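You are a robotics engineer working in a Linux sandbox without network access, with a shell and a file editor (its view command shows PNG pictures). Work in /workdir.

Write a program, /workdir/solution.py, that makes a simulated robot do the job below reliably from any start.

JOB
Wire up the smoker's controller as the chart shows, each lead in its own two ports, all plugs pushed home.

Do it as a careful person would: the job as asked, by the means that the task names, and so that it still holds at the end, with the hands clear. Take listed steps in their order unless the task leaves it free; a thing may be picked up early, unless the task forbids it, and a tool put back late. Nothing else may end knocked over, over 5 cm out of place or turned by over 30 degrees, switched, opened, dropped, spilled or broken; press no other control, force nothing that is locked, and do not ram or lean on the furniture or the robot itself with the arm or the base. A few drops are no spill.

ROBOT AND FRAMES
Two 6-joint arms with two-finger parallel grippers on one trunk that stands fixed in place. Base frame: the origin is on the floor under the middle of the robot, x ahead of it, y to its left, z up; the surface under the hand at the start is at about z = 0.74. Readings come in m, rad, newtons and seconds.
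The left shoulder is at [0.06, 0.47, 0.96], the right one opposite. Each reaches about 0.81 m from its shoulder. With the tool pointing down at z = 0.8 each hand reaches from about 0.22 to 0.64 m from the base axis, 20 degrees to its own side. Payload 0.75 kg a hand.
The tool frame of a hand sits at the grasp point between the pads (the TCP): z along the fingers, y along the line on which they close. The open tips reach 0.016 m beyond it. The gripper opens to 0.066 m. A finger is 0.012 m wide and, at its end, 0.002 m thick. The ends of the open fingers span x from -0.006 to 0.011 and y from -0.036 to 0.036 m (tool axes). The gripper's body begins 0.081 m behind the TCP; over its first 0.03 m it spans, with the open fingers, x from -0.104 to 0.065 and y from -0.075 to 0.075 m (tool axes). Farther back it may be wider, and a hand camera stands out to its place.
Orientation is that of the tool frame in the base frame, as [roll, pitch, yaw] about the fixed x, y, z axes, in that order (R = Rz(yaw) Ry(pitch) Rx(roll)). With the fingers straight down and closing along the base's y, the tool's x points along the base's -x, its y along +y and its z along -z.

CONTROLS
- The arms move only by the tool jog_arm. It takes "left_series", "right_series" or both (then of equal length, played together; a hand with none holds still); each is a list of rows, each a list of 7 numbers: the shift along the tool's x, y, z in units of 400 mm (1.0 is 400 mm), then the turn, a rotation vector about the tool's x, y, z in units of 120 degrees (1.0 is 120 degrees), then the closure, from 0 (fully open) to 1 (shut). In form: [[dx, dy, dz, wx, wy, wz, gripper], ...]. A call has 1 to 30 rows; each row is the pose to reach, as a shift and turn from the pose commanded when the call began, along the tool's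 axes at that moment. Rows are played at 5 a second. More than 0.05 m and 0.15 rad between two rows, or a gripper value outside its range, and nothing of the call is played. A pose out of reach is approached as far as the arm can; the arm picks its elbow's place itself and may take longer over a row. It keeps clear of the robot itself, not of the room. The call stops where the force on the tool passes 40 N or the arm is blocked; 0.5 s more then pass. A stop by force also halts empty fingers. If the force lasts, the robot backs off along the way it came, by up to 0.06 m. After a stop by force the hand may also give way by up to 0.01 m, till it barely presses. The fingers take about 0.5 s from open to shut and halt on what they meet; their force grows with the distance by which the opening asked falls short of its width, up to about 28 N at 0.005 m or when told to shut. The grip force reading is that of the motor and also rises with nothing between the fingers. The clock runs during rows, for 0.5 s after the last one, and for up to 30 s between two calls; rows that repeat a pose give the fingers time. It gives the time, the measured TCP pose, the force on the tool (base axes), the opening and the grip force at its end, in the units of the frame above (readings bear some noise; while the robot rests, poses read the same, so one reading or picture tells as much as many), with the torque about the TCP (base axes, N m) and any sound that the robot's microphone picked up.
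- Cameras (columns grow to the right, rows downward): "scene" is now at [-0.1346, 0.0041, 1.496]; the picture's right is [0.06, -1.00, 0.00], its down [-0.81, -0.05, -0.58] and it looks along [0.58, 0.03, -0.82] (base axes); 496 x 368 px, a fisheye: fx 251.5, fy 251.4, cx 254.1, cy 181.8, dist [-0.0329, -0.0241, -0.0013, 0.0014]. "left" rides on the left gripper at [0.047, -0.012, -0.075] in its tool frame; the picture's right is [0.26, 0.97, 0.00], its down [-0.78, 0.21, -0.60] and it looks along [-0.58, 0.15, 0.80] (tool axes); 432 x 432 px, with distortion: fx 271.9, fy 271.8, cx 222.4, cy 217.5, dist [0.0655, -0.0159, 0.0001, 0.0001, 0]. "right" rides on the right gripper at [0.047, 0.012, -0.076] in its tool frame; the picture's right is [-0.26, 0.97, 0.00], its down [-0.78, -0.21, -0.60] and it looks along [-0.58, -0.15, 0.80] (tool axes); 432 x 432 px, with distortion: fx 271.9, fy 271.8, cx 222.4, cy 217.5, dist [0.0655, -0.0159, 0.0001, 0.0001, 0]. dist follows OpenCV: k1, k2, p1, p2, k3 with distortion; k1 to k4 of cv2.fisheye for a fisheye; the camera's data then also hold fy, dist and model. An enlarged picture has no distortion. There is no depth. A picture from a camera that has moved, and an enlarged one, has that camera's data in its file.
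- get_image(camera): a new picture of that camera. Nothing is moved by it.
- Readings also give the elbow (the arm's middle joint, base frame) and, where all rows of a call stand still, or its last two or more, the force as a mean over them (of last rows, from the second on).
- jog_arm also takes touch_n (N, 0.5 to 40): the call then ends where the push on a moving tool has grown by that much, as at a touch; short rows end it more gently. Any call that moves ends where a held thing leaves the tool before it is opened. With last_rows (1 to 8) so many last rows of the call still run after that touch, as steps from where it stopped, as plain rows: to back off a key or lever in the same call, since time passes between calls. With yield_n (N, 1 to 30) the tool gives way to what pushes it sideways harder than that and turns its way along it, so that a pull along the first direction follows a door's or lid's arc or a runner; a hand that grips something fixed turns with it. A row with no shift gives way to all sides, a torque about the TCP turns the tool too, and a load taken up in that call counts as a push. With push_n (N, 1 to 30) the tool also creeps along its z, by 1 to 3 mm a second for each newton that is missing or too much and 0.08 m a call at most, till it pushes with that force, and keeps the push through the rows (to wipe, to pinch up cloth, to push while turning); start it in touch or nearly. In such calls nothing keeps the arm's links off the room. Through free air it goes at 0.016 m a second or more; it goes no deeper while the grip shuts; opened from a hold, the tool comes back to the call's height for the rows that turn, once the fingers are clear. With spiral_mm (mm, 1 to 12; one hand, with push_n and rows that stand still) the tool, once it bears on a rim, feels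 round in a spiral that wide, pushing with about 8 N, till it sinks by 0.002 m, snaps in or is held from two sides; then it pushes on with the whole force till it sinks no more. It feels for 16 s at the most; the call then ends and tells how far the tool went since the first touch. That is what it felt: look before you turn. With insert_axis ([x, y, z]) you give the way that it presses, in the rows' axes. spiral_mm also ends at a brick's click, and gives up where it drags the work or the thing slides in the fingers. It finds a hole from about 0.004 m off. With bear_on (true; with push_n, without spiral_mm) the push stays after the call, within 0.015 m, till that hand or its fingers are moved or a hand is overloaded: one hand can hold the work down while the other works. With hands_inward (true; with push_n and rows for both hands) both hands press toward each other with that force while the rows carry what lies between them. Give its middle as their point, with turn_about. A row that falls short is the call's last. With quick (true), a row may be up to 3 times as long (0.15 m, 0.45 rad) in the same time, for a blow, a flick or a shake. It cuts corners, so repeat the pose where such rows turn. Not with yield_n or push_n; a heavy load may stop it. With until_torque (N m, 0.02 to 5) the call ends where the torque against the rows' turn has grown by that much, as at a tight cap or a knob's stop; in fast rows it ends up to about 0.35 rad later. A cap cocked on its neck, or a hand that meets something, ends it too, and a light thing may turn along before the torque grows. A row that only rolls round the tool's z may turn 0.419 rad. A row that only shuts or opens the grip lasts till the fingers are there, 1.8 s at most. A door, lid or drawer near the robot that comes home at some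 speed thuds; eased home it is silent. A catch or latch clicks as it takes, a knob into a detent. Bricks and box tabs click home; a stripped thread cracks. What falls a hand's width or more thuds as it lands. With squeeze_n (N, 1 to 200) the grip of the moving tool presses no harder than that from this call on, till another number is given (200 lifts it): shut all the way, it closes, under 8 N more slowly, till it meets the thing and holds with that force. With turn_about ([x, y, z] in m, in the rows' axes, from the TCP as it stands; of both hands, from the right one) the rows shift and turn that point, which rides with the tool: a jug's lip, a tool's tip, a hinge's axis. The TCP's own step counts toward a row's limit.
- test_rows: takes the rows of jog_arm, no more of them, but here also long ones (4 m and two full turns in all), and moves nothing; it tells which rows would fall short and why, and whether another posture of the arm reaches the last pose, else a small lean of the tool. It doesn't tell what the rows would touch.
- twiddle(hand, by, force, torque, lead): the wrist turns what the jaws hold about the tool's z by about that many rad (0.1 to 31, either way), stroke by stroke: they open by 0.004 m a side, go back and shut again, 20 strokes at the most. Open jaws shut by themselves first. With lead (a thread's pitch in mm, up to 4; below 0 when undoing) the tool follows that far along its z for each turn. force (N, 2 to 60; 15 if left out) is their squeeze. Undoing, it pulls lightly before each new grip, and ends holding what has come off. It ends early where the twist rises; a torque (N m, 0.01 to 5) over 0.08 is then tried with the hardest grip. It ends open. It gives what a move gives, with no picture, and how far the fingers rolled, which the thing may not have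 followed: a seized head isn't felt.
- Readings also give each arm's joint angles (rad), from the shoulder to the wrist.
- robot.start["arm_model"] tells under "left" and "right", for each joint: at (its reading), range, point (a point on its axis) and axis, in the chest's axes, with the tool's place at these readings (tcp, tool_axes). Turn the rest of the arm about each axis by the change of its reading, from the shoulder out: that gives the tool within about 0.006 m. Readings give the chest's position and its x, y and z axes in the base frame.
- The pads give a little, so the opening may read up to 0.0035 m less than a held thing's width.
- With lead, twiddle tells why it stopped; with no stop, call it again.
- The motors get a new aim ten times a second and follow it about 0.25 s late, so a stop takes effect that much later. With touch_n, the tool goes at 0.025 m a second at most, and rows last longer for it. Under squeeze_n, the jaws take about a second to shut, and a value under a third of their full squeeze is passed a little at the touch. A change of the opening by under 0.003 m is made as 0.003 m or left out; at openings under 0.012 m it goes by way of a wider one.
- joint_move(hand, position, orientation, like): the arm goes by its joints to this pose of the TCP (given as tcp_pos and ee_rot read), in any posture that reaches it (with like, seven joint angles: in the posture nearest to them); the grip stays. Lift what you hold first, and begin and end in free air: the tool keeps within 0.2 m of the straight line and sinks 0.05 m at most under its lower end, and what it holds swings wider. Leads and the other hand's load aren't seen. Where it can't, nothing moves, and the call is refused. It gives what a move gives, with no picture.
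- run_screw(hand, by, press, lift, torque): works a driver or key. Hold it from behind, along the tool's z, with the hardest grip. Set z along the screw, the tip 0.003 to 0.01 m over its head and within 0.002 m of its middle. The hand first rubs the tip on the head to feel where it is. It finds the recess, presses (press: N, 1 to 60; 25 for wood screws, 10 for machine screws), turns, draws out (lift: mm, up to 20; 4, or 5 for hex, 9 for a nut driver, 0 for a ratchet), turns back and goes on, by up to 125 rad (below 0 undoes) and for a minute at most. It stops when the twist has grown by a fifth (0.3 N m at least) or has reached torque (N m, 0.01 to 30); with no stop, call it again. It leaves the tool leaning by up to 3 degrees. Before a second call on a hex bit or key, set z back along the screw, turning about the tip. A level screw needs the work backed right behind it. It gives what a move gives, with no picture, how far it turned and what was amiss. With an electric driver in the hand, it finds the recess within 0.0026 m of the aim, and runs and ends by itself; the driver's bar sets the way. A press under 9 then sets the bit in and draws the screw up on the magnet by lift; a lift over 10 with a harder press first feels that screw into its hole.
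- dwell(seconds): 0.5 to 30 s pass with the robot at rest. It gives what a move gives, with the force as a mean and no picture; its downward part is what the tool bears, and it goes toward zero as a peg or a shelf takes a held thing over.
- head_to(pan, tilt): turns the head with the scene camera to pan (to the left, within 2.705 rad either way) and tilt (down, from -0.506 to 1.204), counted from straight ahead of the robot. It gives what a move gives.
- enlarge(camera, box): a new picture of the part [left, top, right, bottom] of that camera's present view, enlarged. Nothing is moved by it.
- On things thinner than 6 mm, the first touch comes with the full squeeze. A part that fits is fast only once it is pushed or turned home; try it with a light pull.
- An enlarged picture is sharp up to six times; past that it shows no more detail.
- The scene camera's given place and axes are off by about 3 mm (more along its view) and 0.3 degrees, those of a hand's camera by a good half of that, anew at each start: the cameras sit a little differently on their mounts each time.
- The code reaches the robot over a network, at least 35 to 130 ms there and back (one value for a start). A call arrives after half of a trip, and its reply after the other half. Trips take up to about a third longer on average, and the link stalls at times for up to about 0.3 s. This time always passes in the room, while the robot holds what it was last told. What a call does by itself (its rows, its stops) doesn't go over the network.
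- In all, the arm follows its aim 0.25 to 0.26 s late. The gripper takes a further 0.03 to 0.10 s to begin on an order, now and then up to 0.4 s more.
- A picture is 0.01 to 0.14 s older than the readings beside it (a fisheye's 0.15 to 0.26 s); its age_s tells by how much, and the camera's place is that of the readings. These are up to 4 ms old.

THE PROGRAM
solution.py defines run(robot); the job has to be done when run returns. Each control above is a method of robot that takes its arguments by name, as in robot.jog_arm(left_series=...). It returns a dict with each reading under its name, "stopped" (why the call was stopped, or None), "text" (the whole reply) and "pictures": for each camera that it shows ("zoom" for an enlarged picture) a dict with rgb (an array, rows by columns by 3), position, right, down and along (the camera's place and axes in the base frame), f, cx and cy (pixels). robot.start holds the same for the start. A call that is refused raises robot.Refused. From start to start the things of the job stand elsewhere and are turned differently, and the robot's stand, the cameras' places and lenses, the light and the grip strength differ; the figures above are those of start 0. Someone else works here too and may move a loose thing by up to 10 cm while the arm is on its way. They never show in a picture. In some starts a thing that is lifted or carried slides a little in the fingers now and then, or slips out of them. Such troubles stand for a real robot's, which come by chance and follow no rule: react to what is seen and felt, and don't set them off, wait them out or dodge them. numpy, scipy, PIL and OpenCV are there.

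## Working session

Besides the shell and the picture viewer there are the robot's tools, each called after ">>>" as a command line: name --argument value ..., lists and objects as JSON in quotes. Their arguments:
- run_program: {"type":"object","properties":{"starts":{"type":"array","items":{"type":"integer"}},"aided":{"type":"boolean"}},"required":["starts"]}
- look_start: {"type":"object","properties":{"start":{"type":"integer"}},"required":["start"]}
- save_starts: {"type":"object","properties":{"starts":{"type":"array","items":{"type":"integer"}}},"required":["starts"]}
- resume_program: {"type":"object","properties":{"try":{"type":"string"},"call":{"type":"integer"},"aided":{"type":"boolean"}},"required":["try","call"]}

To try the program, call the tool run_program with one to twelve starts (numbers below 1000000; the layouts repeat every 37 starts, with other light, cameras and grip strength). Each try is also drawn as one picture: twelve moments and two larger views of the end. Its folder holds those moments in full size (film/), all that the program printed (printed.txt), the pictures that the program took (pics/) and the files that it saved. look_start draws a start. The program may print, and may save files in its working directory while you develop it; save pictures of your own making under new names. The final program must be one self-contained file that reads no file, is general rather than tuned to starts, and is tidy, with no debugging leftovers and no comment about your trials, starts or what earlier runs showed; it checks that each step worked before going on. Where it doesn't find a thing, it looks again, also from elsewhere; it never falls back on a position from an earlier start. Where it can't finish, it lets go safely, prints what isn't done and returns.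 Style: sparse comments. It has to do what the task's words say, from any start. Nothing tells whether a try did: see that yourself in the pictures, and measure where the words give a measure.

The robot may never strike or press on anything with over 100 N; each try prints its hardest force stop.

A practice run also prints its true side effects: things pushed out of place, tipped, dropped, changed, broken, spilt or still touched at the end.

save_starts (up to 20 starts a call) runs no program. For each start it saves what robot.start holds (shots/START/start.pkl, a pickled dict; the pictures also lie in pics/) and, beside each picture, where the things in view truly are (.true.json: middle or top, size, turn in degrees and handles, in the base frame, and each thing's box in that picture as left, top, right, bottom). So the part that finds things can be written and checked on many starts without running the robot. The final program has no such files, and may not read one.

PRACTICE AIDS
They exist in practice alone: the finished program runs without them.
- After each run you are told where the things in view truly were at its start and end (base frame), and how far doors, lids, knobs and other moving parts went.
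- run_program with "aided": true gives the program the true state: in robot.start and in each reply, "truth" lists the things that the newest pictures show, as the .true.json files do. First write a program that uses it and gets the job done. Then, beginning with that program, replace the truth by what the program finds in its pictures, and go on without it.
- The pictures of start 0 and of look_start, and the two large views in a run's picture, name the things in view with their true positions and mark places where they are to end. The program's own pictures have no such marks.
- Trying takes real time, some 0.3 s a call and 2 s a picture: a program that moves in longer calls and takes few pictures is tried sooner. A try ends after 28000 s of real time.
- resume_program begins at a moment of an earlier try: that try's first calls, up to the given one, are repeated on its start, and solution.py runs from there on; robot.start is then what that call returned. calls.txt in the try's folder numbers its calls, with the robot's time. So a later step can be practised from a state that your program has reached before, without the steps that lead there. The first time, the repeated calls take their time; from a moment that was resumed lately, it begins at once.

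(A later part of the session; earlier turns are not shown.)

View /workdir/pics/m.png

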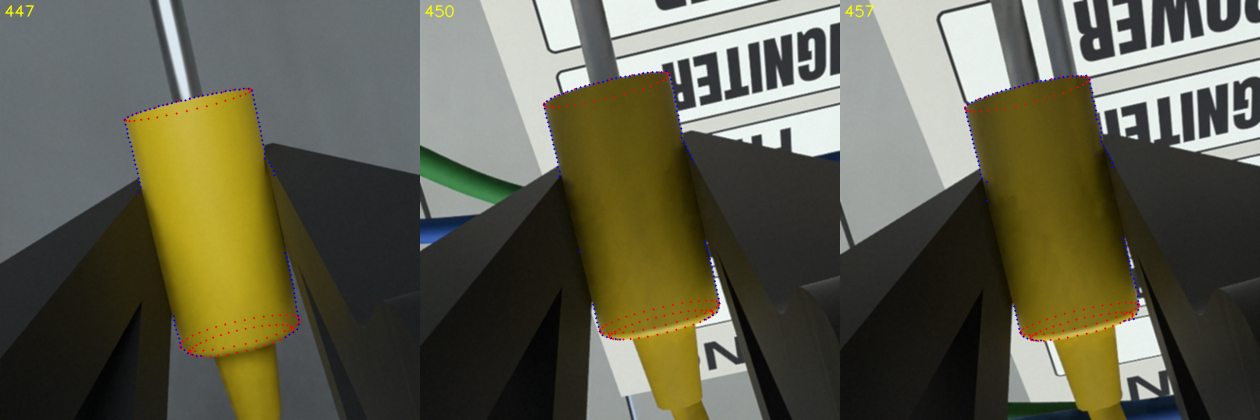

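```bash
cd /workdir; ls; wc -l src/*.py dev/*.py; cat src/01_geom.py src/02_view.py src/03_board.py
```

```text
__pycache__
dev
pics
runs
shots
solution.py
src
start0
   153 src/01_geom.py
    89 src/02_view.py
    85 src/03_board.py
   122 src/04_locate.py
   163 src/05_plugs.py
    62 src/06_chart.py
   178 src/07_arm.py
   290 src/08_plan.py
   528 src/09_job.py
   121 dev/arm.py
    59 dev/ba.py
   121 dev/base.py
    25 dev/e1.py
    43 dev/e2.py
    28 dev/e3.py
    57 dev/e4.py
    17 dev/e5.py
    11 dev/e6.py
   102 dev/kin.py
    25 dev/load.py
    18 dev/main.py
    53 dev/mock.py
    22 dev/mont.py
    21 dev/p2.py
    13 dev/pick.py
    12 dev/plot.py
    26 dev/ports.py
    45 dev/rec.py
    13 dev/show.py
    27 dev/su.py
    20 dev/t.py
    12 dev/t2.py
     6 dev/tl.py
    44 dev/virt.py
   106 dev/vis.py
    26 dev/x1.py
    72 dev/x2.py
    99 dev/x3.py
    39 dev/x4.py
  2953 total
"""Wire the smoker's controller as its chart shows."""
from collections import namedtuple
from itertools import product

import cv2
import numpy as np
from scipy import ndimage
from scipy.optimize import least_squares, linear_sum_assignment
from scipy.spatial.transform import Rotation

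SIDE = {'left': 1.0, 'right': -1.0}
OTHER = {'left': 'right', 'right': 'left'}
UP = np.array([0.0, 0.0, 1.0])
rad = np.radians
norm = np.linalg.norm


class Trouble(Exception):
    pass


# Geometry

def unit(v):
    return np.asarray(v, float) / (norm(v) + 1e-12)


def rx(a):
    c, s = np.cos(a), np.sin(a)
    return np.array([[1, 0, 0], [0, c, -s], [0, s, c]])


def ry(a):
    c, s = np.cos(a), np.sin(a)
    return np.array([[c, 0, s], [0, 1, 0], [-s, 0, c]])


def rz(a):
    c, s = np.cos(a), np.sin(a)
    return np.array([[c, -s, 0], [s, c, 0], [0, 0, 1]])


def rotm(v):
    return cv2.Rodrigues(np.array(v, float))[0]


def rotv(R):
    return Rotation.from_matrix(R).as_rotvec()


def pose(R, p):
    T = np.eye(4)
    T[:3, :3], T[:3, 3] = R, p
    return T


def nudge(x):
    return pose(rotm(x[3:]), x[:3])


def inv(T):
    return pose(T[:3, :3].T, -T[:3, :3].T @ T[:3, 3])


def apply(T, pts):
    return np.asarray(pts, float) @ T[:3, :3].T + T[:3, 3]


def shifted(T, d):
    return pose(T[:3, :3], T[:3, 3] + d)


def twist(A, B):
    return np.r_[B[:3, 3] - A[:3, 3], rotv(B[:3, :3] @ A[:3, :3].T)]


def heading(a):
    return np.array([np.cos(a), np.sin(a), 0.0])


def bearing(v):
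    return np.arctan2(v[1], v[0])


def wrap(a):
    return (a + np.pi) % (2 * np.pi) - np.pi


def across(axis):
    u = unit(np.cross(axis, np.eye(3)[np.argmin(np.abs(axis))]))
    return u, np.cross(axis, u)


def frame(z, x, p):
    z = unit(z)
    x = unit(x - z * np.dot(x, z))
    return pose(np.array([x, np.cross(z, x), z]).T, p)


def grid(x0, x1, y0, y1, step, z):
    """Points of a level plane laid out like a picture taken from above by the robot."""
    X, Y = np.meshgrid(np.arange(x1, x0 - step / 2, -step), np.arange(y1, y0 - step / 2, -step), indexing='ij')
    return np.dstack([X, Y, np.full_like(X, z)])


# Arm kinematics

Q_LOW = np.array([-3.054, -1.815, 0.035, -3.054, -1.832, -3.054])
Q_HIGH = np.array([3.054, 1.221, 3.106, 3.054, 2.199, 3.054])
UPPER, FORE, HAND, CRANK = np.hypot(0.05955, 0.3), 0.3, 0.1998, np.arctan2(0.05955, 0.3)
FLANGE = np.array([[0.0, 0, 1], [0, 1, 0], [-1, 0, 0]])


def shoulder(hand):
    return np.array([0.06, 0.47 * SIDE[hand], 0.96])


def links(hand, q):
    s = -SIDE[hand]
    R = rz(s * q[0]) @ ry(q[1])
    elbow = shoulder(hand) + R @ [0.05955, 0, 0.3]
    R = R @ ry(q[2] - np.pi / 2)
    wrist = elbow + R[:, 0] * FORE
    R = R @ rx(s * q[3]) @ ry(q[4]) @ rx(s * q[5])
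    return elbow, wrist, pose(R @ FLANGE, wrist + R[:, 0] * HAND)


def fk(hand, q):
    return links(hand, q)[2]


def ik(hand, T):
    s = -SIDE[hand]
    w = T[:3, 3] - HAND * T[:3, 2] - shoulder(hand)
    d = norm(w)
    if not 0.14 < d < UPPER + FORE - 1e-4:
        return []
    lean = np.arctan2(np.hypot(w[0], w[1]), w[2]) - np.arccos((d * d + UPPER ** 2 - FORE ** 2) / (2 * d * UPPER))
    bend = np.pi - np.arccos((UPPER ** 2 + FORE ** 2 - d * d) / (2 * UPPER * FORE))
    M = (rz(bearing(w)) @ ry(lean + bend - np.pi / 2)).T @ T[:3, :3] @ FLANGE.T
    return [np.array([s * bearing(w), lean - CRANK, bend + CRANK, s * np.arctan2(k * M[1, 0], -k * M[2, 0]),
                      k * np.arccos(np.clip(M[0, 0], -1, 1)), s * np.arctan2(k * M[0, 1], k * M[0, 2])]) for k in (1, -1)]


def jacobian(hand, q):
    T = fk(hand, q)
    J = np.zeros((6, 6))
    for i in range(6):
        D = fk(hand, q + 1e-5 * np.eye(6)[i])
        W = D[:3, :3] @ T[:3, :3].T
        J[:, i] = np.r_[D[:3, 3] - T[:3, 3], W[2, 1], W[0, 2], W[1, 0]] / 1e-5
    return J


# Pictures

def gray(rgb):
    return rgb.astype(np.float32) @ np.float32([0.3, 0.5, 0.2])


def blur(img, sigma):
    return cv2.GaussianBlur(np.float32(img), (0, 0), sigma)


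def summit(score):
    """The highest value of a map, with its column and row to a fraction of a cell."""
    r, c = np.unravel_index(np.argmax(score), score.shape)
    if not (0 < r < score.shape[0] - 1 and 0 < c < score.shape[1] - 1):
        return 0.0, np.array([c, r], float)
    s = score[r - 1:r + 2, c - 1:c + 2].astype(float)
    mixed = (s[2, 2] + s[0, 0] - s[0, 2] - s[2, 0]) / 4
    H = np.array([[s[1, 0] + s[1, 2] - 2 * s[1, 1] - 1e-9, mixed], [mixed, s[0, 1] + s[2, 1] - 2 * s[1, 1] - 1e-9]])
    step = np.linalg.lstsq(H, [(s[1, 0] - s[1, 2]) / 2, (s[0, 1] - s[2, 1]) / 2], rcond=None)[0]
    return s[1, 1], np.array([c, r]) + np.clip(step, -1, 1)


class View:
    def __init__(self, pic):
        self.rgb = np.ascontiguousarray(pic['rgb'])
        self.size = np.array(self.rgb.shape[1::-1])
        self.given = frame(pic['along'], np.array(pic['right'], float), pic['position'])
        self.T = self.given
        self.K = np.array([[pic['f'], 0, pic['cx']], [0, pic.get('fy', pic['f']), pic['cy']], [0, 0, 1.0]])
        self.f = self.K[0, 0]
        self.dist = np.zeros(5) if pic.get('dist') is None else np.array(pic['dist'], float)
        self.fish = pic.get('model') == 'fisheye'

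    @property
    def eye(self):
        return self.T[:3, 3]

    def project(self, pts, T=None):
        p = apply(inv(self.T if T is None else T), pts)
        xy = p[..., :2] / np.maximum(p[..., 2:], 1e-4)
        r2 = (xy ** 2).sum(-1, keepdims=True)
        if self.fish:
            r = np.sqrt(r2) + 1e-12
            t = np.arctan(r)
            xy = xy * t * (1 + sum(k * t ** (2 * i + 2) for i, k in enumerate(self.dist))) / r
        else:
            r2 = np.minimum(r2, 2.0)
            xy = xy * (1 + self.dist[0] * r2 + self.dist[1] * r2 ** 2)
        return xy * self.K.diagonal()[:2] + self.K[:2, 2]

    def sights(self, uv):
        undo = cv2.fisheye.undistortPoints if self.fish else cv2.undistortPoints
        xy = undo(np.array(uv, float).reshape(-1, 1, 2), self.K, self.dist).reshape(np.shape(uv))
        return np.concatenate([xy, np.ones_like(xy[..., :1])], -1)

    def rays(self, uv):
        d = self.sights(uv) @ self.T[:3, :3].T
        return d / norm(d, axis=-1, keepdims=True)

    def on_plane(self, uv, z):
        d = self.rays(uv)
        return self.eye + d * (z - self.eye[2]) / np.minimum(d[..., 2:], -1e-3)

    def inside(self, uv, border=0):
        return ((uv >= border) & (uv <= self.size - 1 - border)).all(-1)

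    def sample(self, pts, img=None):
        uv = np.clip(self.project(pts), -99, 9999).astype(np.float32)
        return cv2.remap(self.rgb if img is None else img, uv, None, cv2.INTER_LINEAR), self.inside(uv)

    def box(self, pts, pad=0):
        """The square part of the picture that holds these points."""
        uv = self.project(np.reshape(pts, (-1, 3)))
        half = min((uv.max(0) - uv.min(0)).max() / 2 + pad, self.size.min() / 2 - 1)
        mid = np.clip((uv.max(0) + uv.min(0)) / 2, half, self.size - 1 - half)
        return [float(v) for v in np.r_[mid - half, mid + half]]


def mosaic(views, pts):
    out, best = np.zeros(pts.shape, np.float32), np.zeros(pts.shape[:2])
    for v in views:
        img, ok = v.sample(pts)
        uv = v.project(pts)
        weight = ok * v.f * (1 + np.minimum(uv, v.size - 1 - uv).min(-1) / 500)
        out[weight > best] = img[weight > best]
        best = np.maximum(best, weight)
    return out, best > 0


# The board, in its own frame: the origin lies under the middle of the row of box ports

TABLE, PLANK, BOX_TOP, UNIT_TOP = 0.74, 0.758, 0.784, 0.8007
BOX_Y = (0.31, 0.235, 0.16, -0.16, -0.235, -0.31)
PORTS = np.array([[0.0, y, BOX_TOP] for y in BOX_Y] + [[0.0132, 0.035 * (2.5 - i), UNIT_TOP] for i in range(6)])
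BOXES = [(-0.02, 0.04, y - 0.03, y + 0.03, BOX_TOP) for y in BOX_Y]
UNIT = (-0.008, 0.101, -0.11, 0.11, UNIT_TOP)
BASE = (-0.029, 0.12, -0.36, 0.36, PLANK)
SHEET = (-0.06, 0.13, -0.37, 0.37, 0.0005)


def within(p, block, pad=0.0):
    x0, x1, y0, y1 = block[:4]
    return (p[..., 0] > x0 - pad) & (p[..., 0] < x1 + pad) & (p[..., 1] > y0 - pad) & (p[..., 1] < y1 + pad)


def spot_board(view):
    """Match six light boxes beside a dark controller; gives the fit and the board's pose."""
    step, best = 0.003, (0.0, None)
    cells = grid(-0.06, 0.066, -0.36, 0.36, step, BOX_TOP)
    light = sum(within(cells, (-0.044, 0.038, y - 0.03, y + 0.03)) for y in BOX_Y)
    pattern = blur(light - 0.6 * within(cells, (-0.032, 0.1, -0.11, 0.11)), 1)
    for yaw in rad(np.arange(-16, 17, 2)):
        field = grid(0.25, 0.85, -0.7, 0.7, step, BOX_TOP)
        img = view.sample(field @ rz(yaw).T)[0].min(2).astype(np.float32)
        fit, (c, r) = summit(cv2.matchTemplate(img, pattern, cv2.TM_CCOEFF_NORMED))
        if fit > best[0]:
            best = fit, pose(rz(yaw), rz(yaw) @ (field[0, 0] - cells[0, 0] - np.array([r, c, 0]) * step))
    return best


def spot_port(view, place, ringed, reach):
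    """Find a port's mouth near its expected place; gives the fit, its pixel and its radius."""
    step = 0.0004
    half = 0.007 + reach
    cells = grid(-half, half, -half, half, step, 0) + place
    img, ok = view.sample(cells, gray(view.rgb))
    r = norm(grid(-0.0068, 0.0068, -0.0068, 0.0068, step, 0), axis=2)
    best = (0.0, None, 0.0)
    for radius in (0.0025, 0.0035) if ok.mean() > 0.8 else ():
        pattern = blur((r > radius) + 3.0 * ringed * (np.abs(r - radius - 0.0004) < 0.0004), 1.3)
        fit, (col, row) = summit(cv2.matchTemplate(img, pattern, cv2.TM_CCOEFF_NORMED))
        if fit > best[0]:
            best = fit, view.project(cells[0, 0] - np.array([row, col, 0]) * step - [0.0068, 0.0068, 0]), radius
    return best


class Board:
    def __init__(self, T, views):
        """Settle the board's pose and the error of the scene camera on the ports seen in these views."""
        self.T, self.camera_error, self.pins = T, np.eye(4), np.full(len(PORTS), 0.01)
        for reach in (0.01, 0.002):
            seen = []
            for v in views:
                for i, p in enumerate(self.ports):
                    fit, uv, radius = spot_port(v, p, i >= 6, reach)
                    if fit > 0.6:
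                        self.pins[i] = 0.014 if radius < 0.003 else 0.01  # narrow ports take the long pins
                        seen.append((v, i, uv))
            if len({i for _, i, _ in seen}) < 9:
                raise Trouble('the ports of the board are not in plain view')

            def misfit(x):
                B, E = T @ pose(rz(x[2]), [x[0], x[1], 0]), nudge(x[3:])
                return np.r_[np.ravel([v.project(apply(B, PORTS[i]), v.given @ E) - uv for v, i, uv in seen]) / 0.3,
                             x[3:] / [0.003, 0.003, 0.005, 0.005, 0.005, 0.005]]

            x = least_squares(misfit, least_squares(misfit, np.zeros(9), x_scale=0.01).x, x_scale=0.01, loss='soft_l1').x
            self.T, self.camera_error = T @ pose(rz(x[2]), [x[0], x[1], 0]), nudge(x[3:])
            for v in views:
                v.T = v.given @ self.camera_error
        self.sheets = {z: mosaic(views, apply(self.T, grid(*SHEET, z)))[0] for z in (BOX_TOP, UNIT_TOP)}

    @property
    def ports(self):
        return apply(self.T, PORTS)

    def local(self, pts):
        return apply(inv(self.T), pts)

    def paint(self, pts, z):
        uv = (np.array([SHEET[3], SHEET[1]]) - pts[..., 1::-1]) / SHEET[4]
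        return cv2.remap(self.sheets[z], np.clip(uv, -99, 9999).astype(np.float32), None, cv2.INTER_LINEAR)
```

```bash
cd /workdir; cat src/04_locate.py src/05_plugs.py
```

```text
# Where a hand's camera stands, told from the marks on the board

MARKS = ([(p, 0.007, 0.007) for p in PORTS]
         + [(p + [0.0265, side * 0.012, 0], 0.0115, 0.016) for p in PORTS[:6] for side in (-1, 1)]
         + [(p + [0.0265, 0, 0], 0.015, 0.011) for p in PORTS[6:]]
         + [(np.array([0.083, y, UNIT_TOP]), 0.011, 0.02) for y in (0.085, 0.052, -0.004)])


def finger_corners(width):
    """Two fingers, each as a tip and a root of four corners, in tool axes."""
    ends = ((0.016, -0.003, 0.007, 0.003), (-0.057, -0.028, 0.028, 0.022))
    return np.array([[[x, side * (width / 2 + y), z] for z, x0, x1, thick in ends for x in (x0, x1) for y in (0, thick)]
                     for side in (1, -1)])


def detail(img):
    return blur(img, 0.8) - blur(img, 4)


def rough_place(view, board):
    """Slide, turn and raise the camera till the print on the board's top faces lines up."""
    step, pad, best = 0.002, 40, (0.0, view.T)
    start, mid = view.T, view.on_plane(view.size * [0.5, 0.35], BOX_TOP)
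    grey, faces = blur(gray(view.rgb), 1.2), []
    for z, blocks in ((BOX_TOP, BOXES), (UNIT_TOP, [UNIT])):
        cells = grid(-0.02, 0.1, -0.34, 0.34, step, z)
        top = np.float32(sum(within(cells, b) for b in blocks))
        faces.append((apply(board.T, grid(-0.02 - pad * step, 0.1 + pad * step, -0.34 - pad * step, 0.34 + pad * step, step, z)),
                      top, top * detail(gray(board.paint(cells, z)))))
    for yaw in rad(np.arange(-12, 13, 3)):
        for rise in (-0.04, -0.02, 0, 0.02, 0.04):
            view.T = pose(rz(yaw), mid - rz(yaw) @ mid + UP * rise) @ start
            agree, energy = 0, 1e4
            for field, top, pattern in faces:
                seen = cv2.erode(view.sample(field, view.free)[0], np.ones((5, 5), np.uint8))
                img = detail(view.sample(field, grey)[0]) * seen
                agree = agree + cv2.matchTemplate(img, pattern, cv2.TM_CCORR)
                energy = energy + cv2.matchTemplate(img * img, top, cv2.TM_CCORR)
            fit, (c, r) = summit(agree / np.sqrt(np.abs(energy)))
            if fit > best[0]:
                best = fit, shifted(view.T, board.T[:3, :3] @ [r - pad, c - pad, 0] * step)
    view.T = best[1]


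def match_marks(view, board, reach):
    found, due, step, grey = [], 0, 0.0005 if reach < 0.005 else 0.001, gray(view.rgb)
    for centre, hx, hy in MARKS:
        cells = grid(-hx, hx, -hy, hy, step, 0) + centre
        corners = apply(board.T, cells[[0, 0, -1, -1], [0, -1, 0, -1]])
        away = apply(board.T, centre) - view.eye
        if not view.inside(view.project(corners), 2).all() or -unit(away)[2] < 0.2 or away @ view.T[:3, 2] < 0.02:
            continue
        if view.sample(apply(board.T, cells), view.free)[0].mean() < 0.9:
            continue
        due += 1
        field = grid(-hx - reach, hx + reach, -hy - reach, hy + reach, step, 0) + centre
        soft = max(0.5 * step * view.f / norm(away), 0.4)
        img = blur(view.sample(apply(board.T, field), blur(grey, soft))[0], 0.7)
        pattern = blur(gray(board.paint(cells, centre[2])), 0.7)
        fit, (c, r) = summit(cv2.matchTemplate(img, pattern, cv2.TM_CCOEFF_NORMED))
        if fit > 0.7:
            seen = centre + np.array([reach - r * step, reach - c * step, 0])
            found.append((apply(board.T, centre), view.project(apply(board.T, seen)), 0.15 + 0.0001 * view.f / norm(away)))
    return found, due


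def locate(view, board, doubt, reaches, share):
    """Correct the view's pose on the marks; gives the covariance of the result, or None."""
    start, x = view.T, np.zeros(6)
    doubt = np.repeat(doubt, 3)
    for reach in reaches:
        found, due = match_marks(view, board, reach)
        if len(found) < 3:
            view.T = start
            return None
        pts, uv, sigma = (np.array(a) for a in zip(*found))

        def misfit(x, slack):
            return np.r_[((view.project(pts, start @ nudge(x)) - uv) / (sigma[:, None] * slack)).ravel(), x / doubt]

        for slack in (10, 3, 1):
            sol = least_squares(misfit, x, x_scale=0.01, loss='cauchy', f_scale=2, args=(slack,))
            x = sol.x
        view.T = start @ nudge(x)
    good = norm(sol.fun[:-6].reshape(-1, 2), axis=1) < 4
    view.dbg = pts, sol.fun[:-6].reshape(-1, 2) * sigma[:, None], uv, good, due
    if good.sum() < max(3, share * due):
        view.T = start
        return None
    return np.linalg.inv(sol.jac.T @ sol.jac + np.diag(0.01 / doubt ** 2))



def find_ring(view, place, radius, light, reach):
    """The middle of the ring round a port, ranged by its width; gives how much of it is seen, and the place."""
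    step, half, grey = 0.00015, 0.00033, gray(view.rgb)
    edges = ((-half, 1), (half, -1 if light else 1))
    cells = grid(-reach - 0.0048, reach + 0.0048, -reach - 0.0048, reach + 0.0048, step, 0) + place
    slopes = np.array(np.gradient(blur(view.sample(cells, grey)[0], 1.3)))
    slopes /= norm(slopes, axis=0) + 0.25
    offsets = np.mgrid[-32:33, -32:33] * step
    r, best = norm(offsets, axis=0) + 1e-9, (-1.0, None, radius)
    for size in radius * np.array([0.93, 1, 1.07]):
        band = sum(sign * np.exp(-((r - size - d) / 0.0002) ** 2) for d, sign in edges)
        patterns = np.float32(offsets / r * band / np.abs(band).sum())
        fit, (col, row) = summit(sum(cv2.matchTemplate(a, b, cv2.TM_CCORR) for a, b in zip(slopes, patterns)))
        if fit > best[0]:
            best = fit, cells[32, 32] - np.array([row, col, 0]) * step, size
    fit, centre, size = best
    turns = np.linspace(0, 2 * np.pi, 72, endpoint=False)
    spokes = np.array([heading(a + bearing(place - view.eye)) for a in turns])
    along = np.arange(-30, 31) * 0.00004
    slope = np.gradient(blur(view.sample(centre + spokes[:, None] * (size + along[:, None]), grey)[0], (1.5)), axis=1)
    score = sum(sign * ndimage.shift(slope, (0, -d / 0.00004), order=1) for d, sign in edges)
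    score = blur(score, 1.5)[:, 14:-14]
    found, terms = along[14:-14][score.argmax(1)], np.c_[spokes[:, :2], np.ones(72), np.cos(turns) ** 2]
    sol = least_squares(lambda x: np.r_[terms @ x - found / 0.00008, x[3] / 2], np.zeros(4), loss='cauchy')
    x = sol.x * 0.00008
    seen = centre + np.r_[x[:2], 0]
    view.dbg = fit, size + x[2], seen
    return fit * (np.mean(np.abs(sol.fun[:72]) < 2) > 0.55), view.eye + (seen - view.eye) * radius / (size + x[2])

# Plugs

RADIUS, BODY, RELIEF = 0.0075, 0.028, 0.01
LYING = TABLE + RADIUS
COLOURS = {'red': (-1, 12, 0.35), 'orange': (22, 8, 0.5), 'yellow': (50, 9, 0.42),
           'green': (130, 35, 0.22), 'blue': (221, 16, 0.35), 'purple': (266, 24, 0.25)}


def white_point(rgb):
    px = rgb.reshape(-1, 3).astype(np.float32)
    px = px[(px.min(1) > 30) & (px.max(1) < 245)]
    return np.median(px / px.mean(1, keepdims=True), 0)


def colour_map(rgb, colour):
    hue, width, least = COLOURS[colour]
    h, s, v = cv2.split(cv2.cvtColor(blur(rgb, 0.7) / 255, cv2.COLOR_RGB2HSV))
    off = np.abs((h - hue + 180) % 360 - 180)
    return np.clip((width - off) / 3 + 0.5, 0, 1) * np.clip((s - least) / 0.12 + 0.5, 0, 1) * np.clip(s * v / 0.025 - 0.7, 0, 1)


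class Plug:
    def __init__(self, colour, centre, axis, fit=0.0):
        self.colour, self.centre, self.axis, self.fit = colour, np.array(centre, float), unit(axis), fit

    @property
    def face(self):
        return self.centre + self.axis * BODY / 2

    def moved(self, T):
        return Plug(self.colour, apply(T, self.centre), T[:3, :3] @ self.axis, self.fit)

    def rims(self):
        u, v = across(self.axis)
        a = np.linspace(0, 2 * np.pi, 36, endpoint=False)[:, None]
        ring = np.cos(a) * u + np.sin(a) * v
        return np.vstack([self.face - self.axis * s + ring * (0.99 * RADIUS - r)
                          for s, r in ((0, 0), (BODY - 0.001, 0), (BODY, 0.001))])


def plug_patterns():
    """What a lying plug looks like from above at 1 mm a cell, for every turn."""
    cells = grid(-0.03, 0.03, -0.03, 0.03, 0.001, 0)
    out = []
    for turn in rad(np.arange(0, 360, 6)):
        ahead, aside = np.moveaxis(cells @ rz(turn), 2, 0)[:2]
        s, t = np.abs(ahead), np.abs(aside)
        body = (s < 0.0135) & (t > 0.003) & (t < 0.007)
        tail = (ahead < -0.016) & (s < 0.027) & (t < 0.0025)
        flanks = (s < 0.0135) & (t > 0.0085) & (t < 0.0125)
        nose = (ahead > 0.016) & (s < 0.025) & (t < 0.006)
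        shoulders = (ahead < -0.017) & (s < 0.027) & (t > 0.0055) & (t < 0.009)
        parts = ((body, 0.85), (tail, 0.15), (flanks, -0.5), (nose, -0.25), (shoulders, -0.1))
        out.append((turn, np.float32(sum(w * m / m.sum() for m, w in parts))))
    return out


PATTERNS = plug_patterns()


def lead_mask(img, colour):
    mask = colour_map(img, colour)
    strength = blur(np.ptp(img, axis=2), 0.7) * (mask > 0.3)
    return mask * np.clip((strength / (ndimage.maximum_filter(strength, 9) + 1e-3) - 0.35) / 0.2, 0, 1)


def spot_plugs(mask, cells, colour):
    """Plugs in a colour mask of a level plane sampled at 1 mm, the clearest first."""
    mask = np.pad(blur(mask, 0.8), 38)
    thick, found = blur(mask, 4.5), []
    for r, c in np.argwhere((thick == ndimage.maximum_filter(thick, 9)) & (thick > 0.5)):
        crop = mask[max(r - 38, 0):r + 39, max(c - 38, 0):c + 39]
        if crop.shape != (77, 77):
            continue
        scores = [cv2.matchTemplate(crop, pattern, cv2.TM_CCORR) for _, pattern in PATTERNS]
        k = int(np.argmax([s.max() for s in scores]))
        dr, dc = np.unravel_index(scores[k].argmax(), scores[k].shape)
        centre = cells[0, 0] - np.array([r + dr - 46, c + dc - 46, 0]) * 0.001
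        found.append(Plug(colour, centre, heading(PATTERNS[k][0]), scores[k].max()))
    kept = []
    for p in sorted(found, key=lambda p: -p.fit):
        if p.fit > 0.56 and all(norm(p.centre - k.centre) > 0.015 for k in kept):
            kept.append(p)
    return kept


def crossings_under(masks, colour):
    """How many times other leads break this one's mask by lying over it."""
    others = ndimage.binary_dilation(np.max([m for c, m in masks.items() if c != colour], 0) > 0.4, iterations=3)
    labels, _ = ndimage.label(masks[colour] > 0.35, np.ones((3, 3)))
    parts = [k for k in np.unique(labels[others]) if k and np.sum(labels == k) > 30]
    return max(len(parts) - 1, 0)


def outline(uv):
    order = cv2.convexHull(np.float32(uv), returnPoints=False).ravel()
    edges = np.roll(uv[order], -1, 0) - uv[order]
    order, edges = order[norm(edges, axis=1) > 1e-3], edges[norm(edges, axis=1) > 1e-3]
    normals = edges[:, ::-1] * [1, -1] / norm(edges, axis=1, keepdims=True)
    return order, edges, normals * np.sign(np.sum(normals * (uv[order] - uv.mean(0))))


def beyond(uv, pts):
    """How far pixels lie outside the convex outline of others."""
    order, _, normals = outline(uv)
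    return (pts @ normals.T - (normals * uv[order]).sum(1)).max(1)


def plug_edges(view, plug, mask, img, reach):
    rims = plug.rims()
    uv = view.project(rims)
    order, edges, normals = outline(uv)
    run = np.r_[0, np.cumsum(norm(edges, axis=1))]
    at = np.linspace(0, run[-1], 160, endpoint=False)
    k = np.searchsorted(run, at, 'right') - 1
    t = ((at - run[k]) / (run[k + 1] - run[k]))[:, None]
    pts, normals = uv[order[k]] + edges[k] * t, normals[k]
    scale = view.f / norm(plug.centre - view.eye)
    stride = max(0.5, scale * 0.00005)
    steps = np.arange(-1, 1.001, 1 / (round(max(reach * scale, 2) / stride) + 5))
    steps = steps / (steps[1] - steps[0]) * stride
    lines = np.float32(pts[:, None] + normals[:, None] * steps[:, None])
    inner, colours = (cv2.remap(a, lines, None, cv2.INTER_LINEAR) for a in (mask, img))
    change = norm(colours[:, 7:-3] - colours[:, 3:-7], axis=2)
    score = np.sqrt(change) * np.clip(2 * (inner[:, :-10] - inner[:, 10:]), 0, 1)
    j = np.clip(score.argmax(1), 1, score.shape[1] - 2)
    a, b, c = (score[np.arange(len(j)), j + d] for d in (-1, 0, 1))
    offset = steps[5 + j] + stride * np.clip(0.5 * (a - c) / np.minimum(a - 2 * b + c, -1e-9), -1, 1)
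    tail = plug.centre - plug.axis * BODY / 2
    u, v = across(plug.axis)
    neck = view.project(np.array([tail - plug.axis * s + 0.0048 * (np.cos(a) * u + np.sin(a) * v)
                                  for s in (-0.002, RELIEF) for a in np.arange(0, 6.2, 0.52)]))
    ok = (b > 2.5) & view.inside(lines).all(1) & (beyond(neck, pts) > 0)
    return (pts + normals * offset[:, None])[ok]


def fit_plug(view, plug, prior, reaches=(0.004, 0.002, 0.0008, 0.0005)):
    """Lay the body's outline on the picture; the result's fit is the share of it that is seen."""
    mask, img = colour_map(view.rgb / view.white, plug.colour), blur(view.rgb, 0.7)
    u, v = across(plug.axis)
    scale = view.f / norm(plug.centre - view.eye)

    def placed(x):
        return Plug(plug.colour, plug.centre + x[:3], plug.axis + u * x[3] + v * x[4])

    x = np.zeros(5)
    for reach in reaches:
        edge = plug_edges(view, placed(x), mask, img, reach)
        if len(edge) < 30:
            return Plug(plug.colour, plug.centre, plug.axis, 0.0)
        sigma = 0.3 + scale * (0.0001 + 0.1 * reach)

        def misfit(x):
            off = beyond(view.project(placed(x).rims()), edge) / sigma
            return np.r_[np.sign(off) * np.sqrt(np.log1p(off ** 2)) * 0.5, prior(placed(x))]

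        x = least_squares(misfit, x, x_scale=[0.001] * 3 + [0.03] * 2, max_nfev=15).x
    result = placed(x)
    view.dbg = edge
    result.fit = np.sum(np.abs(beyond(view.project(result.rims()), edge)) < 0.6 + scale * 0.0003) / 160
    return result
```

```bash
cd /workdir; cat src/06_chart.py src/07_arm.py
```

```text
# The chart

def stripes(view, board):
    """The two ends of each colour's stripe behind the board, in pixels, the top row first."""
    edge = view.project(apply(board.T, [[0.1, -0.3, PLANK], [0.1, 0.3, PLANK]]))[:, 1].max()
    found = []
    for colour in COLOURS:
        mask = colour_map(view.rgb / view.white, colour) > 0.5
        mask[int(np.clip(edge, 0, view.size[1])):] = False
        labels, count = ndimage.label(mask)
        lines = []
        for k in np.flatnonzero(np.bincount(labels.ravel())[1:] > 30) + 1:
            uv = np.argwhere(labels == k)[:, ::-1]
            _, spread, axes = np.linalg.svd(uv - uv.mean(0), full_matrices=False)
            way = axes[0] * np.sign(axes[0, 0])
            run = np.percentile((uv - uv.mean(0)) @ way, [1, 99])
            if spread[0] > 7 * spread[1] and way[0] > 0.8 and 0.06 < np.ptp(run) / view.f < 0.25:
                lines.append((colour, uv.mean(0) + run[:, None] * way))
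        found += lines
    if not found:
        return []
    groups = [[b for b in found if (np.abs(b[1] - a[1]).mean(0) < np.array([0.03, 0.17]) * view.f).all()] for a in found]
    return sorted(max(groups, key=len), key=lambda stripe: stripe[1][:, 1].mean())


def glyphs(patch, light):
    """The print in a patch, cut to its own bounds and brought to one size."""
    ink = (patch - np.median(patch)) * (1 if light else -1)
    rows, columns = np.nonzero(ink > 0.45 * np.percentile(ink, 99) + 1e-6)
    if len(rows) < 20:
        return np.zeros(24 * 64)
    ink = blur(cv2.resize(ink[rows.min():rows.max() + 1, columns.min():columns.max() + 1], (64, 24)), 1.2)
    return unit(ink.ravel() - ink.mean())


def read_chart(view, board):
    """Each colour's two ports, by likeness of the chart's print to the print beside the ports."""
    rows = stripes(view, board)
    colours = [colour for colour, _ in rows]
    if len(rows) < 5 or len(set(colours)) < len(rows):
        return None
    ends = np.float32([[u, 40 * k + 40] for k in range(len(rows)) for u in (50, 250)])
    H = cv2.findHomography(ends, np.float32([uv for _, uv in rows]).reshape(-1, 2), cv2.RANSAC, 3.0)[0]
    if H is None:
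        return None
    flat = cv2.warpPerspective(gray(view.rgb), H, (420, 280), flags=cv2.INTER_LINEAR | cv2.WARP_INVERSE_MAP)
    colours += [colour for colour in COLOURS if colour not in colours]  # a hidden last row takes what is left
    wiring = {colour: [] for colour in colours}
    for first, columns, half, light in ((0, slice(275, 375), 0.027, False), (6, slice(14, 42), 0.012, True)):
        printed = [glyphs(gray(board.paint(grid(0.015, 0.0375, -half, half, 0.0005, 0) + port, port[2])), light)
                   for port in PORTS[first:first + 6]]
        charted = [glyphs(flat[40 * k + 17:40 * k + 46, columns], light) for k in range(6)]
        likeness = np.array(charted) @ np.array(printed).T
        view.dbg = getattr(view, 'dbg', []) + [likeness]
        match = linear_sum_assignment(-likeness)[1]
        if np.sum((likeness.argmax(1) == match) & (likeness.max(1) > 0.55)) < 5:
            return None
        for colour, k in zip(colours, match):
            wiring[colour].append(first + int(k))
    return wiring

# Driving the soft arms

BAND = np.array([0.003, 0.02, 0.007, 0.002, 0.003, 0.002])  # rad of command that friction takes up
STIFFNESS = np.array([200.0, 170, 300, 50, 95, 20])
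FIX_DOUBT = np.r_[[0.05] * 6, 0.006, 0.006, 0.002, 0.002, 0.002, 0.003, [0.004] * 3]
SPAN = 0.066


class Arm:
    """Joint vectors are as the motors read them; poses are true ones, through the learned fix."""

    def __init__(self, robot, hand):
        self.robot, self.hand = robot, hand
        self.fix, self.sightings = np.zeros(15), []  # joint offsets, base shift, camera mount
        self.read(robot.start)
        self.order, self.centre = fk(hand, self.q), np.zeros(6)
        self.closure = 0.0
        self.lens = View(robot.start['pictures'][hand])
        self.white = white_point(self.lens.rgb)
        self.mount = inv(fk(hand, self.q)) @ self.lens.given

    def sharpen(self, q, T):
        weight = np.repeat([1e4, 1e3], 3)
        J = jacobian(self.hand, q) * weight[:, None]
        return q + np.linalg.solve(J.T @ J + np.eye(6) * 400 ** 2, J.T @ (twist(fk(self.hand, q), T) * weight))

    def read(self, reply):
        get = {key: reply.get(f'{self.hand}_{key}') for key in ('joint angles', 'ee_rot', 'tcp_pos', 'gripper_width')}
        T = pose(Rotation.from_euler('xyz', get['ee_rot']).as_matrix(), get['tcp_pos'])
        self.q = self.sharpen(np.delete(np.array(get['joint angles'], float), 2), T)
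        self.width = get['gripper_width']
        self.reply = reply

    def tool(self, q, fix=None):
        fix = self.fix if fix is None else fix
        return shifted(fk(self.hand, q + fix[:6]), fix[6:9])

    def camera(self, q, fix=None):
        return self.tool(q, fix) @ self.mount @ nudge((self.fix if fix is None else fix)[9:])

    @property
    def T(self):
        return self.tool(self.q)

    def solve(self, T, margin=0.04):
        found = ik(self.hand, shifted(T, -self.fix[6:9]))
        if found:
            q = wrap(found[0] - self.fix[:6])
            if (q > Q_LOW + margin).all() and (q < Q_HIGH - margin).all() and q[4] > 2 * margin:
                return q
        return None

    def reach(self, T):
        q = self.solve(T, 0.01)
        if q is None:
            raise Trouble(f'the {self.hand} arm does not reach there')
        return q

    def look(self, pts=None, pad=0):
        """A picture from this hand, enlarged round the given points."""
        if pts is None:
            view = View(self.robot.get_image(camera=self.hand)['pictures'][self.hand])
        else:
            self.lens.T = self.camera(self.q)
            view = View(self.robot.enlarge(camera=self.hand, box=self.lens.box(pts, pad))['pictures']['zoom'])
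        view.q = self.sharpen(self.q, view.given @ inv(self.mount))
        view.T, view.white = self.camera(view.q), self.white
        free = np.ones(view.rgb.shape[:2], np.uint8)
        for corners in finger_corners(self.width):
            uv = np.clip(view.project(apply(self.tool(view.q), corners)), -9999, 9999)
            cv2.fillConvexPoly(free, cv2.convexHull(np.int32(uv)), 0)
        view.free = cv2.erode(free, np.ones((7, 7), np.uint8))
        return view

    def learn(self, view, covariance):
        wobble = np.diag(np.repeat([0.0006, 0.002], 3) ** 2)
        self.sightings.append((view.q, view.T, np.linalg.cholesky(np.linalg.inv(covariance + wobble)).T))

        def misfit(fix):
            errors = [(inv(T) @ self.camera(q, fix), W) for q, T, W in self.sightings]
            return np.r_[np.ravel([W @ np.r_[D[:3, 3], rotv(D[:3, :3])] for D, W in errors]), fix / FIX_DOUBT]

        sol = least_squares(misfit, self.fix, x_scale=FIX_DOUBT, loss='soft_l1', f_scale=2, max_nfev=12)
        self.fix = sol.x
        return norm(sol.fun[-21:-15])

    def ordered(self):
        found = ik(self.hand, self.order)
        return min(found, key=lambda q: np.abs(q - self.q).sum()) if found else self.q + self.centre

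    def play(self, aims, step=0.04, hold=0):
        """Send joint aims as rows."""
        rows, last = [], self.ordered()
        for aim in aims:
            poses = [fk(self.hand, last + (aim - last) * t) for t in np.linspace(0, 1, 7)]
            rates = np.array([twist(a, b) for a, b in zip(poses, poses[1:])]) * 6
            n = int(max(norm(rates[:, :3], axis=1).max() / step, norm(rates[:, 3:], axis=1).max() / 0.135,
                        np.abs(aim - last).max() / 0.25)) + 1
            rows += [fk(self.hand, last + (aim - last) * k / n) for k in range(1, n + 1)]
            last = aim
        rows += [rows[-1] if rows else self.order] * hold
        self.heard = ''
        for i in range(0, len(rows), 30):
            steps = [inv(self.order) @ T for T in rows[i:i + 30]]
            series = [[*map(float, np.r_[D[:3, 3] / 0.4, rotv(D[:3, :3]) / rad(120), self.closure])] for D in steps]
            reply = self.robot.jog_arm(**{self.hand + '_series': series})
            self.read(reply)
            self.heard += str(reply.get('heard') or '')
            self.order = rows[i:i + 30][-1]
            if reply['stopped']:
                self.order, self.centre = fk(self.hand, self.q), np.zeros(6)
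                raise Trouble(f"the {self.hand} arm {reply['stopped']}")

    def follow(self, path, step=0.04, free=True, hold=0):
        """Go along joint waypoints, leading each joint by its friction."""
        last, aims = self.q, []
        lead = np.clip((self.ordered() - self.q - self.centre) / BAND, -1, 1)
        for q in path:
            moving = np.abs(q - last) > 0.0006
            lead = np.where(moving, np.sign(q - last), lead)
            if not aims and len(path) > 1:
                aims.append(last + self.centre + BAND * lead)
            aims.append(q + self.centre + BAND * lead)
            before, last = last, q
        self.play(aims, step, hold)
        if free:
            slack = self.ordered() - self.q
            slid = (self.q - before) * lead > 0.002
            self.centre += 0.7 * slid * (slack - BAND * lead - self.centre)
            self.centre = np.clip(self.centre, slack - BAND, slack + BAND)

    def straight(self, goal, step=0.02):
        start = self.T
        e = twist(start, goal)
        n = int(max(norm(e[:3]) / step, norm(e[3:]) / 0.12)) + 1
        path = [self.reach(pose(rotm(e[3:] * k / n) @ start[:3, :3], start[:3, 3] + e[:3] * k / n)) for k in range(1, n + 1)]
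        if n > 1 and np.abs(np.diff(path, axis=0)).max() > 1:
            raise Trouble(f'the {self.hand} wrist would have to swing round')
        return path

    def sweep(self, start, point, route, goal):
        """Waypoints that take a point of the tool along a route of (place, share of the wrist's turn)."""
        q, path = start.copy(), []
        stations = [(apply(self.tool(start), point), 0), *route, (apply(self.tool(goal), point), 1)]
        for (a, s), (b, t) in zip(stations, stations[1:]):
            n = int(max(norm(b - a) / 0.028, (t - s) * np.abs(goal - start)[3:].sum() / 0.15)) + 1
            for k in np.arange(1, n + 1) / n:
                q[3:] = start[3:] + (goal - start)[3:] * (s + (t - s) * k)
                for _ in range(3):
                    at = apply(self.tool(q), point)
                    J = np.array([apply(self.tool(q + d), point) - at for d in np.eye(6)[:3] * 1e-4]).T / 1e-4
                    q[:3] += np.linalg.solve(J.T @ J + np.eye(3) * 0.001, J.T @ (a + (b - a) * k - at))
                    q[2] = np.clip(q[2], 0.6, 2.9)
                path.append(q.copy())
        return path[:-1] + [goal]

    def line(self, goal, step=0.02, free=True):
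        self.follow(self.straight(goal, step), step * 1.3, free)

    def settle(self, goal, tolerance=0.001, tries=3):
        for _ in range(tries):
            if norm(twist(self.T, goal)[:3]) > tolerance:
                self.line(goal)

    def press(self, goal, point, force):
        """Aim beyond a pose by as much as gives this force at a point of the tool."""
        lever = self.T[:3, :3] @ point
        give = jacobian(self.hand, self.q).T @ np.r_[force, np.cross(lever, force)] / STIFFNESS
        self.play([self.reach(goal) + self.centre + give + BAND * np.clip(give / 0.002, -1, 1)], 0.01, 2)

    def relax(self):
        self.play([self.q + self.centre], 0.02, 1)

    def fingers(self, width, rows=3):
        self.closure = float(np.clip(1 - width / SPAN, 0, 1))
        self.play([], hold=rows)
```

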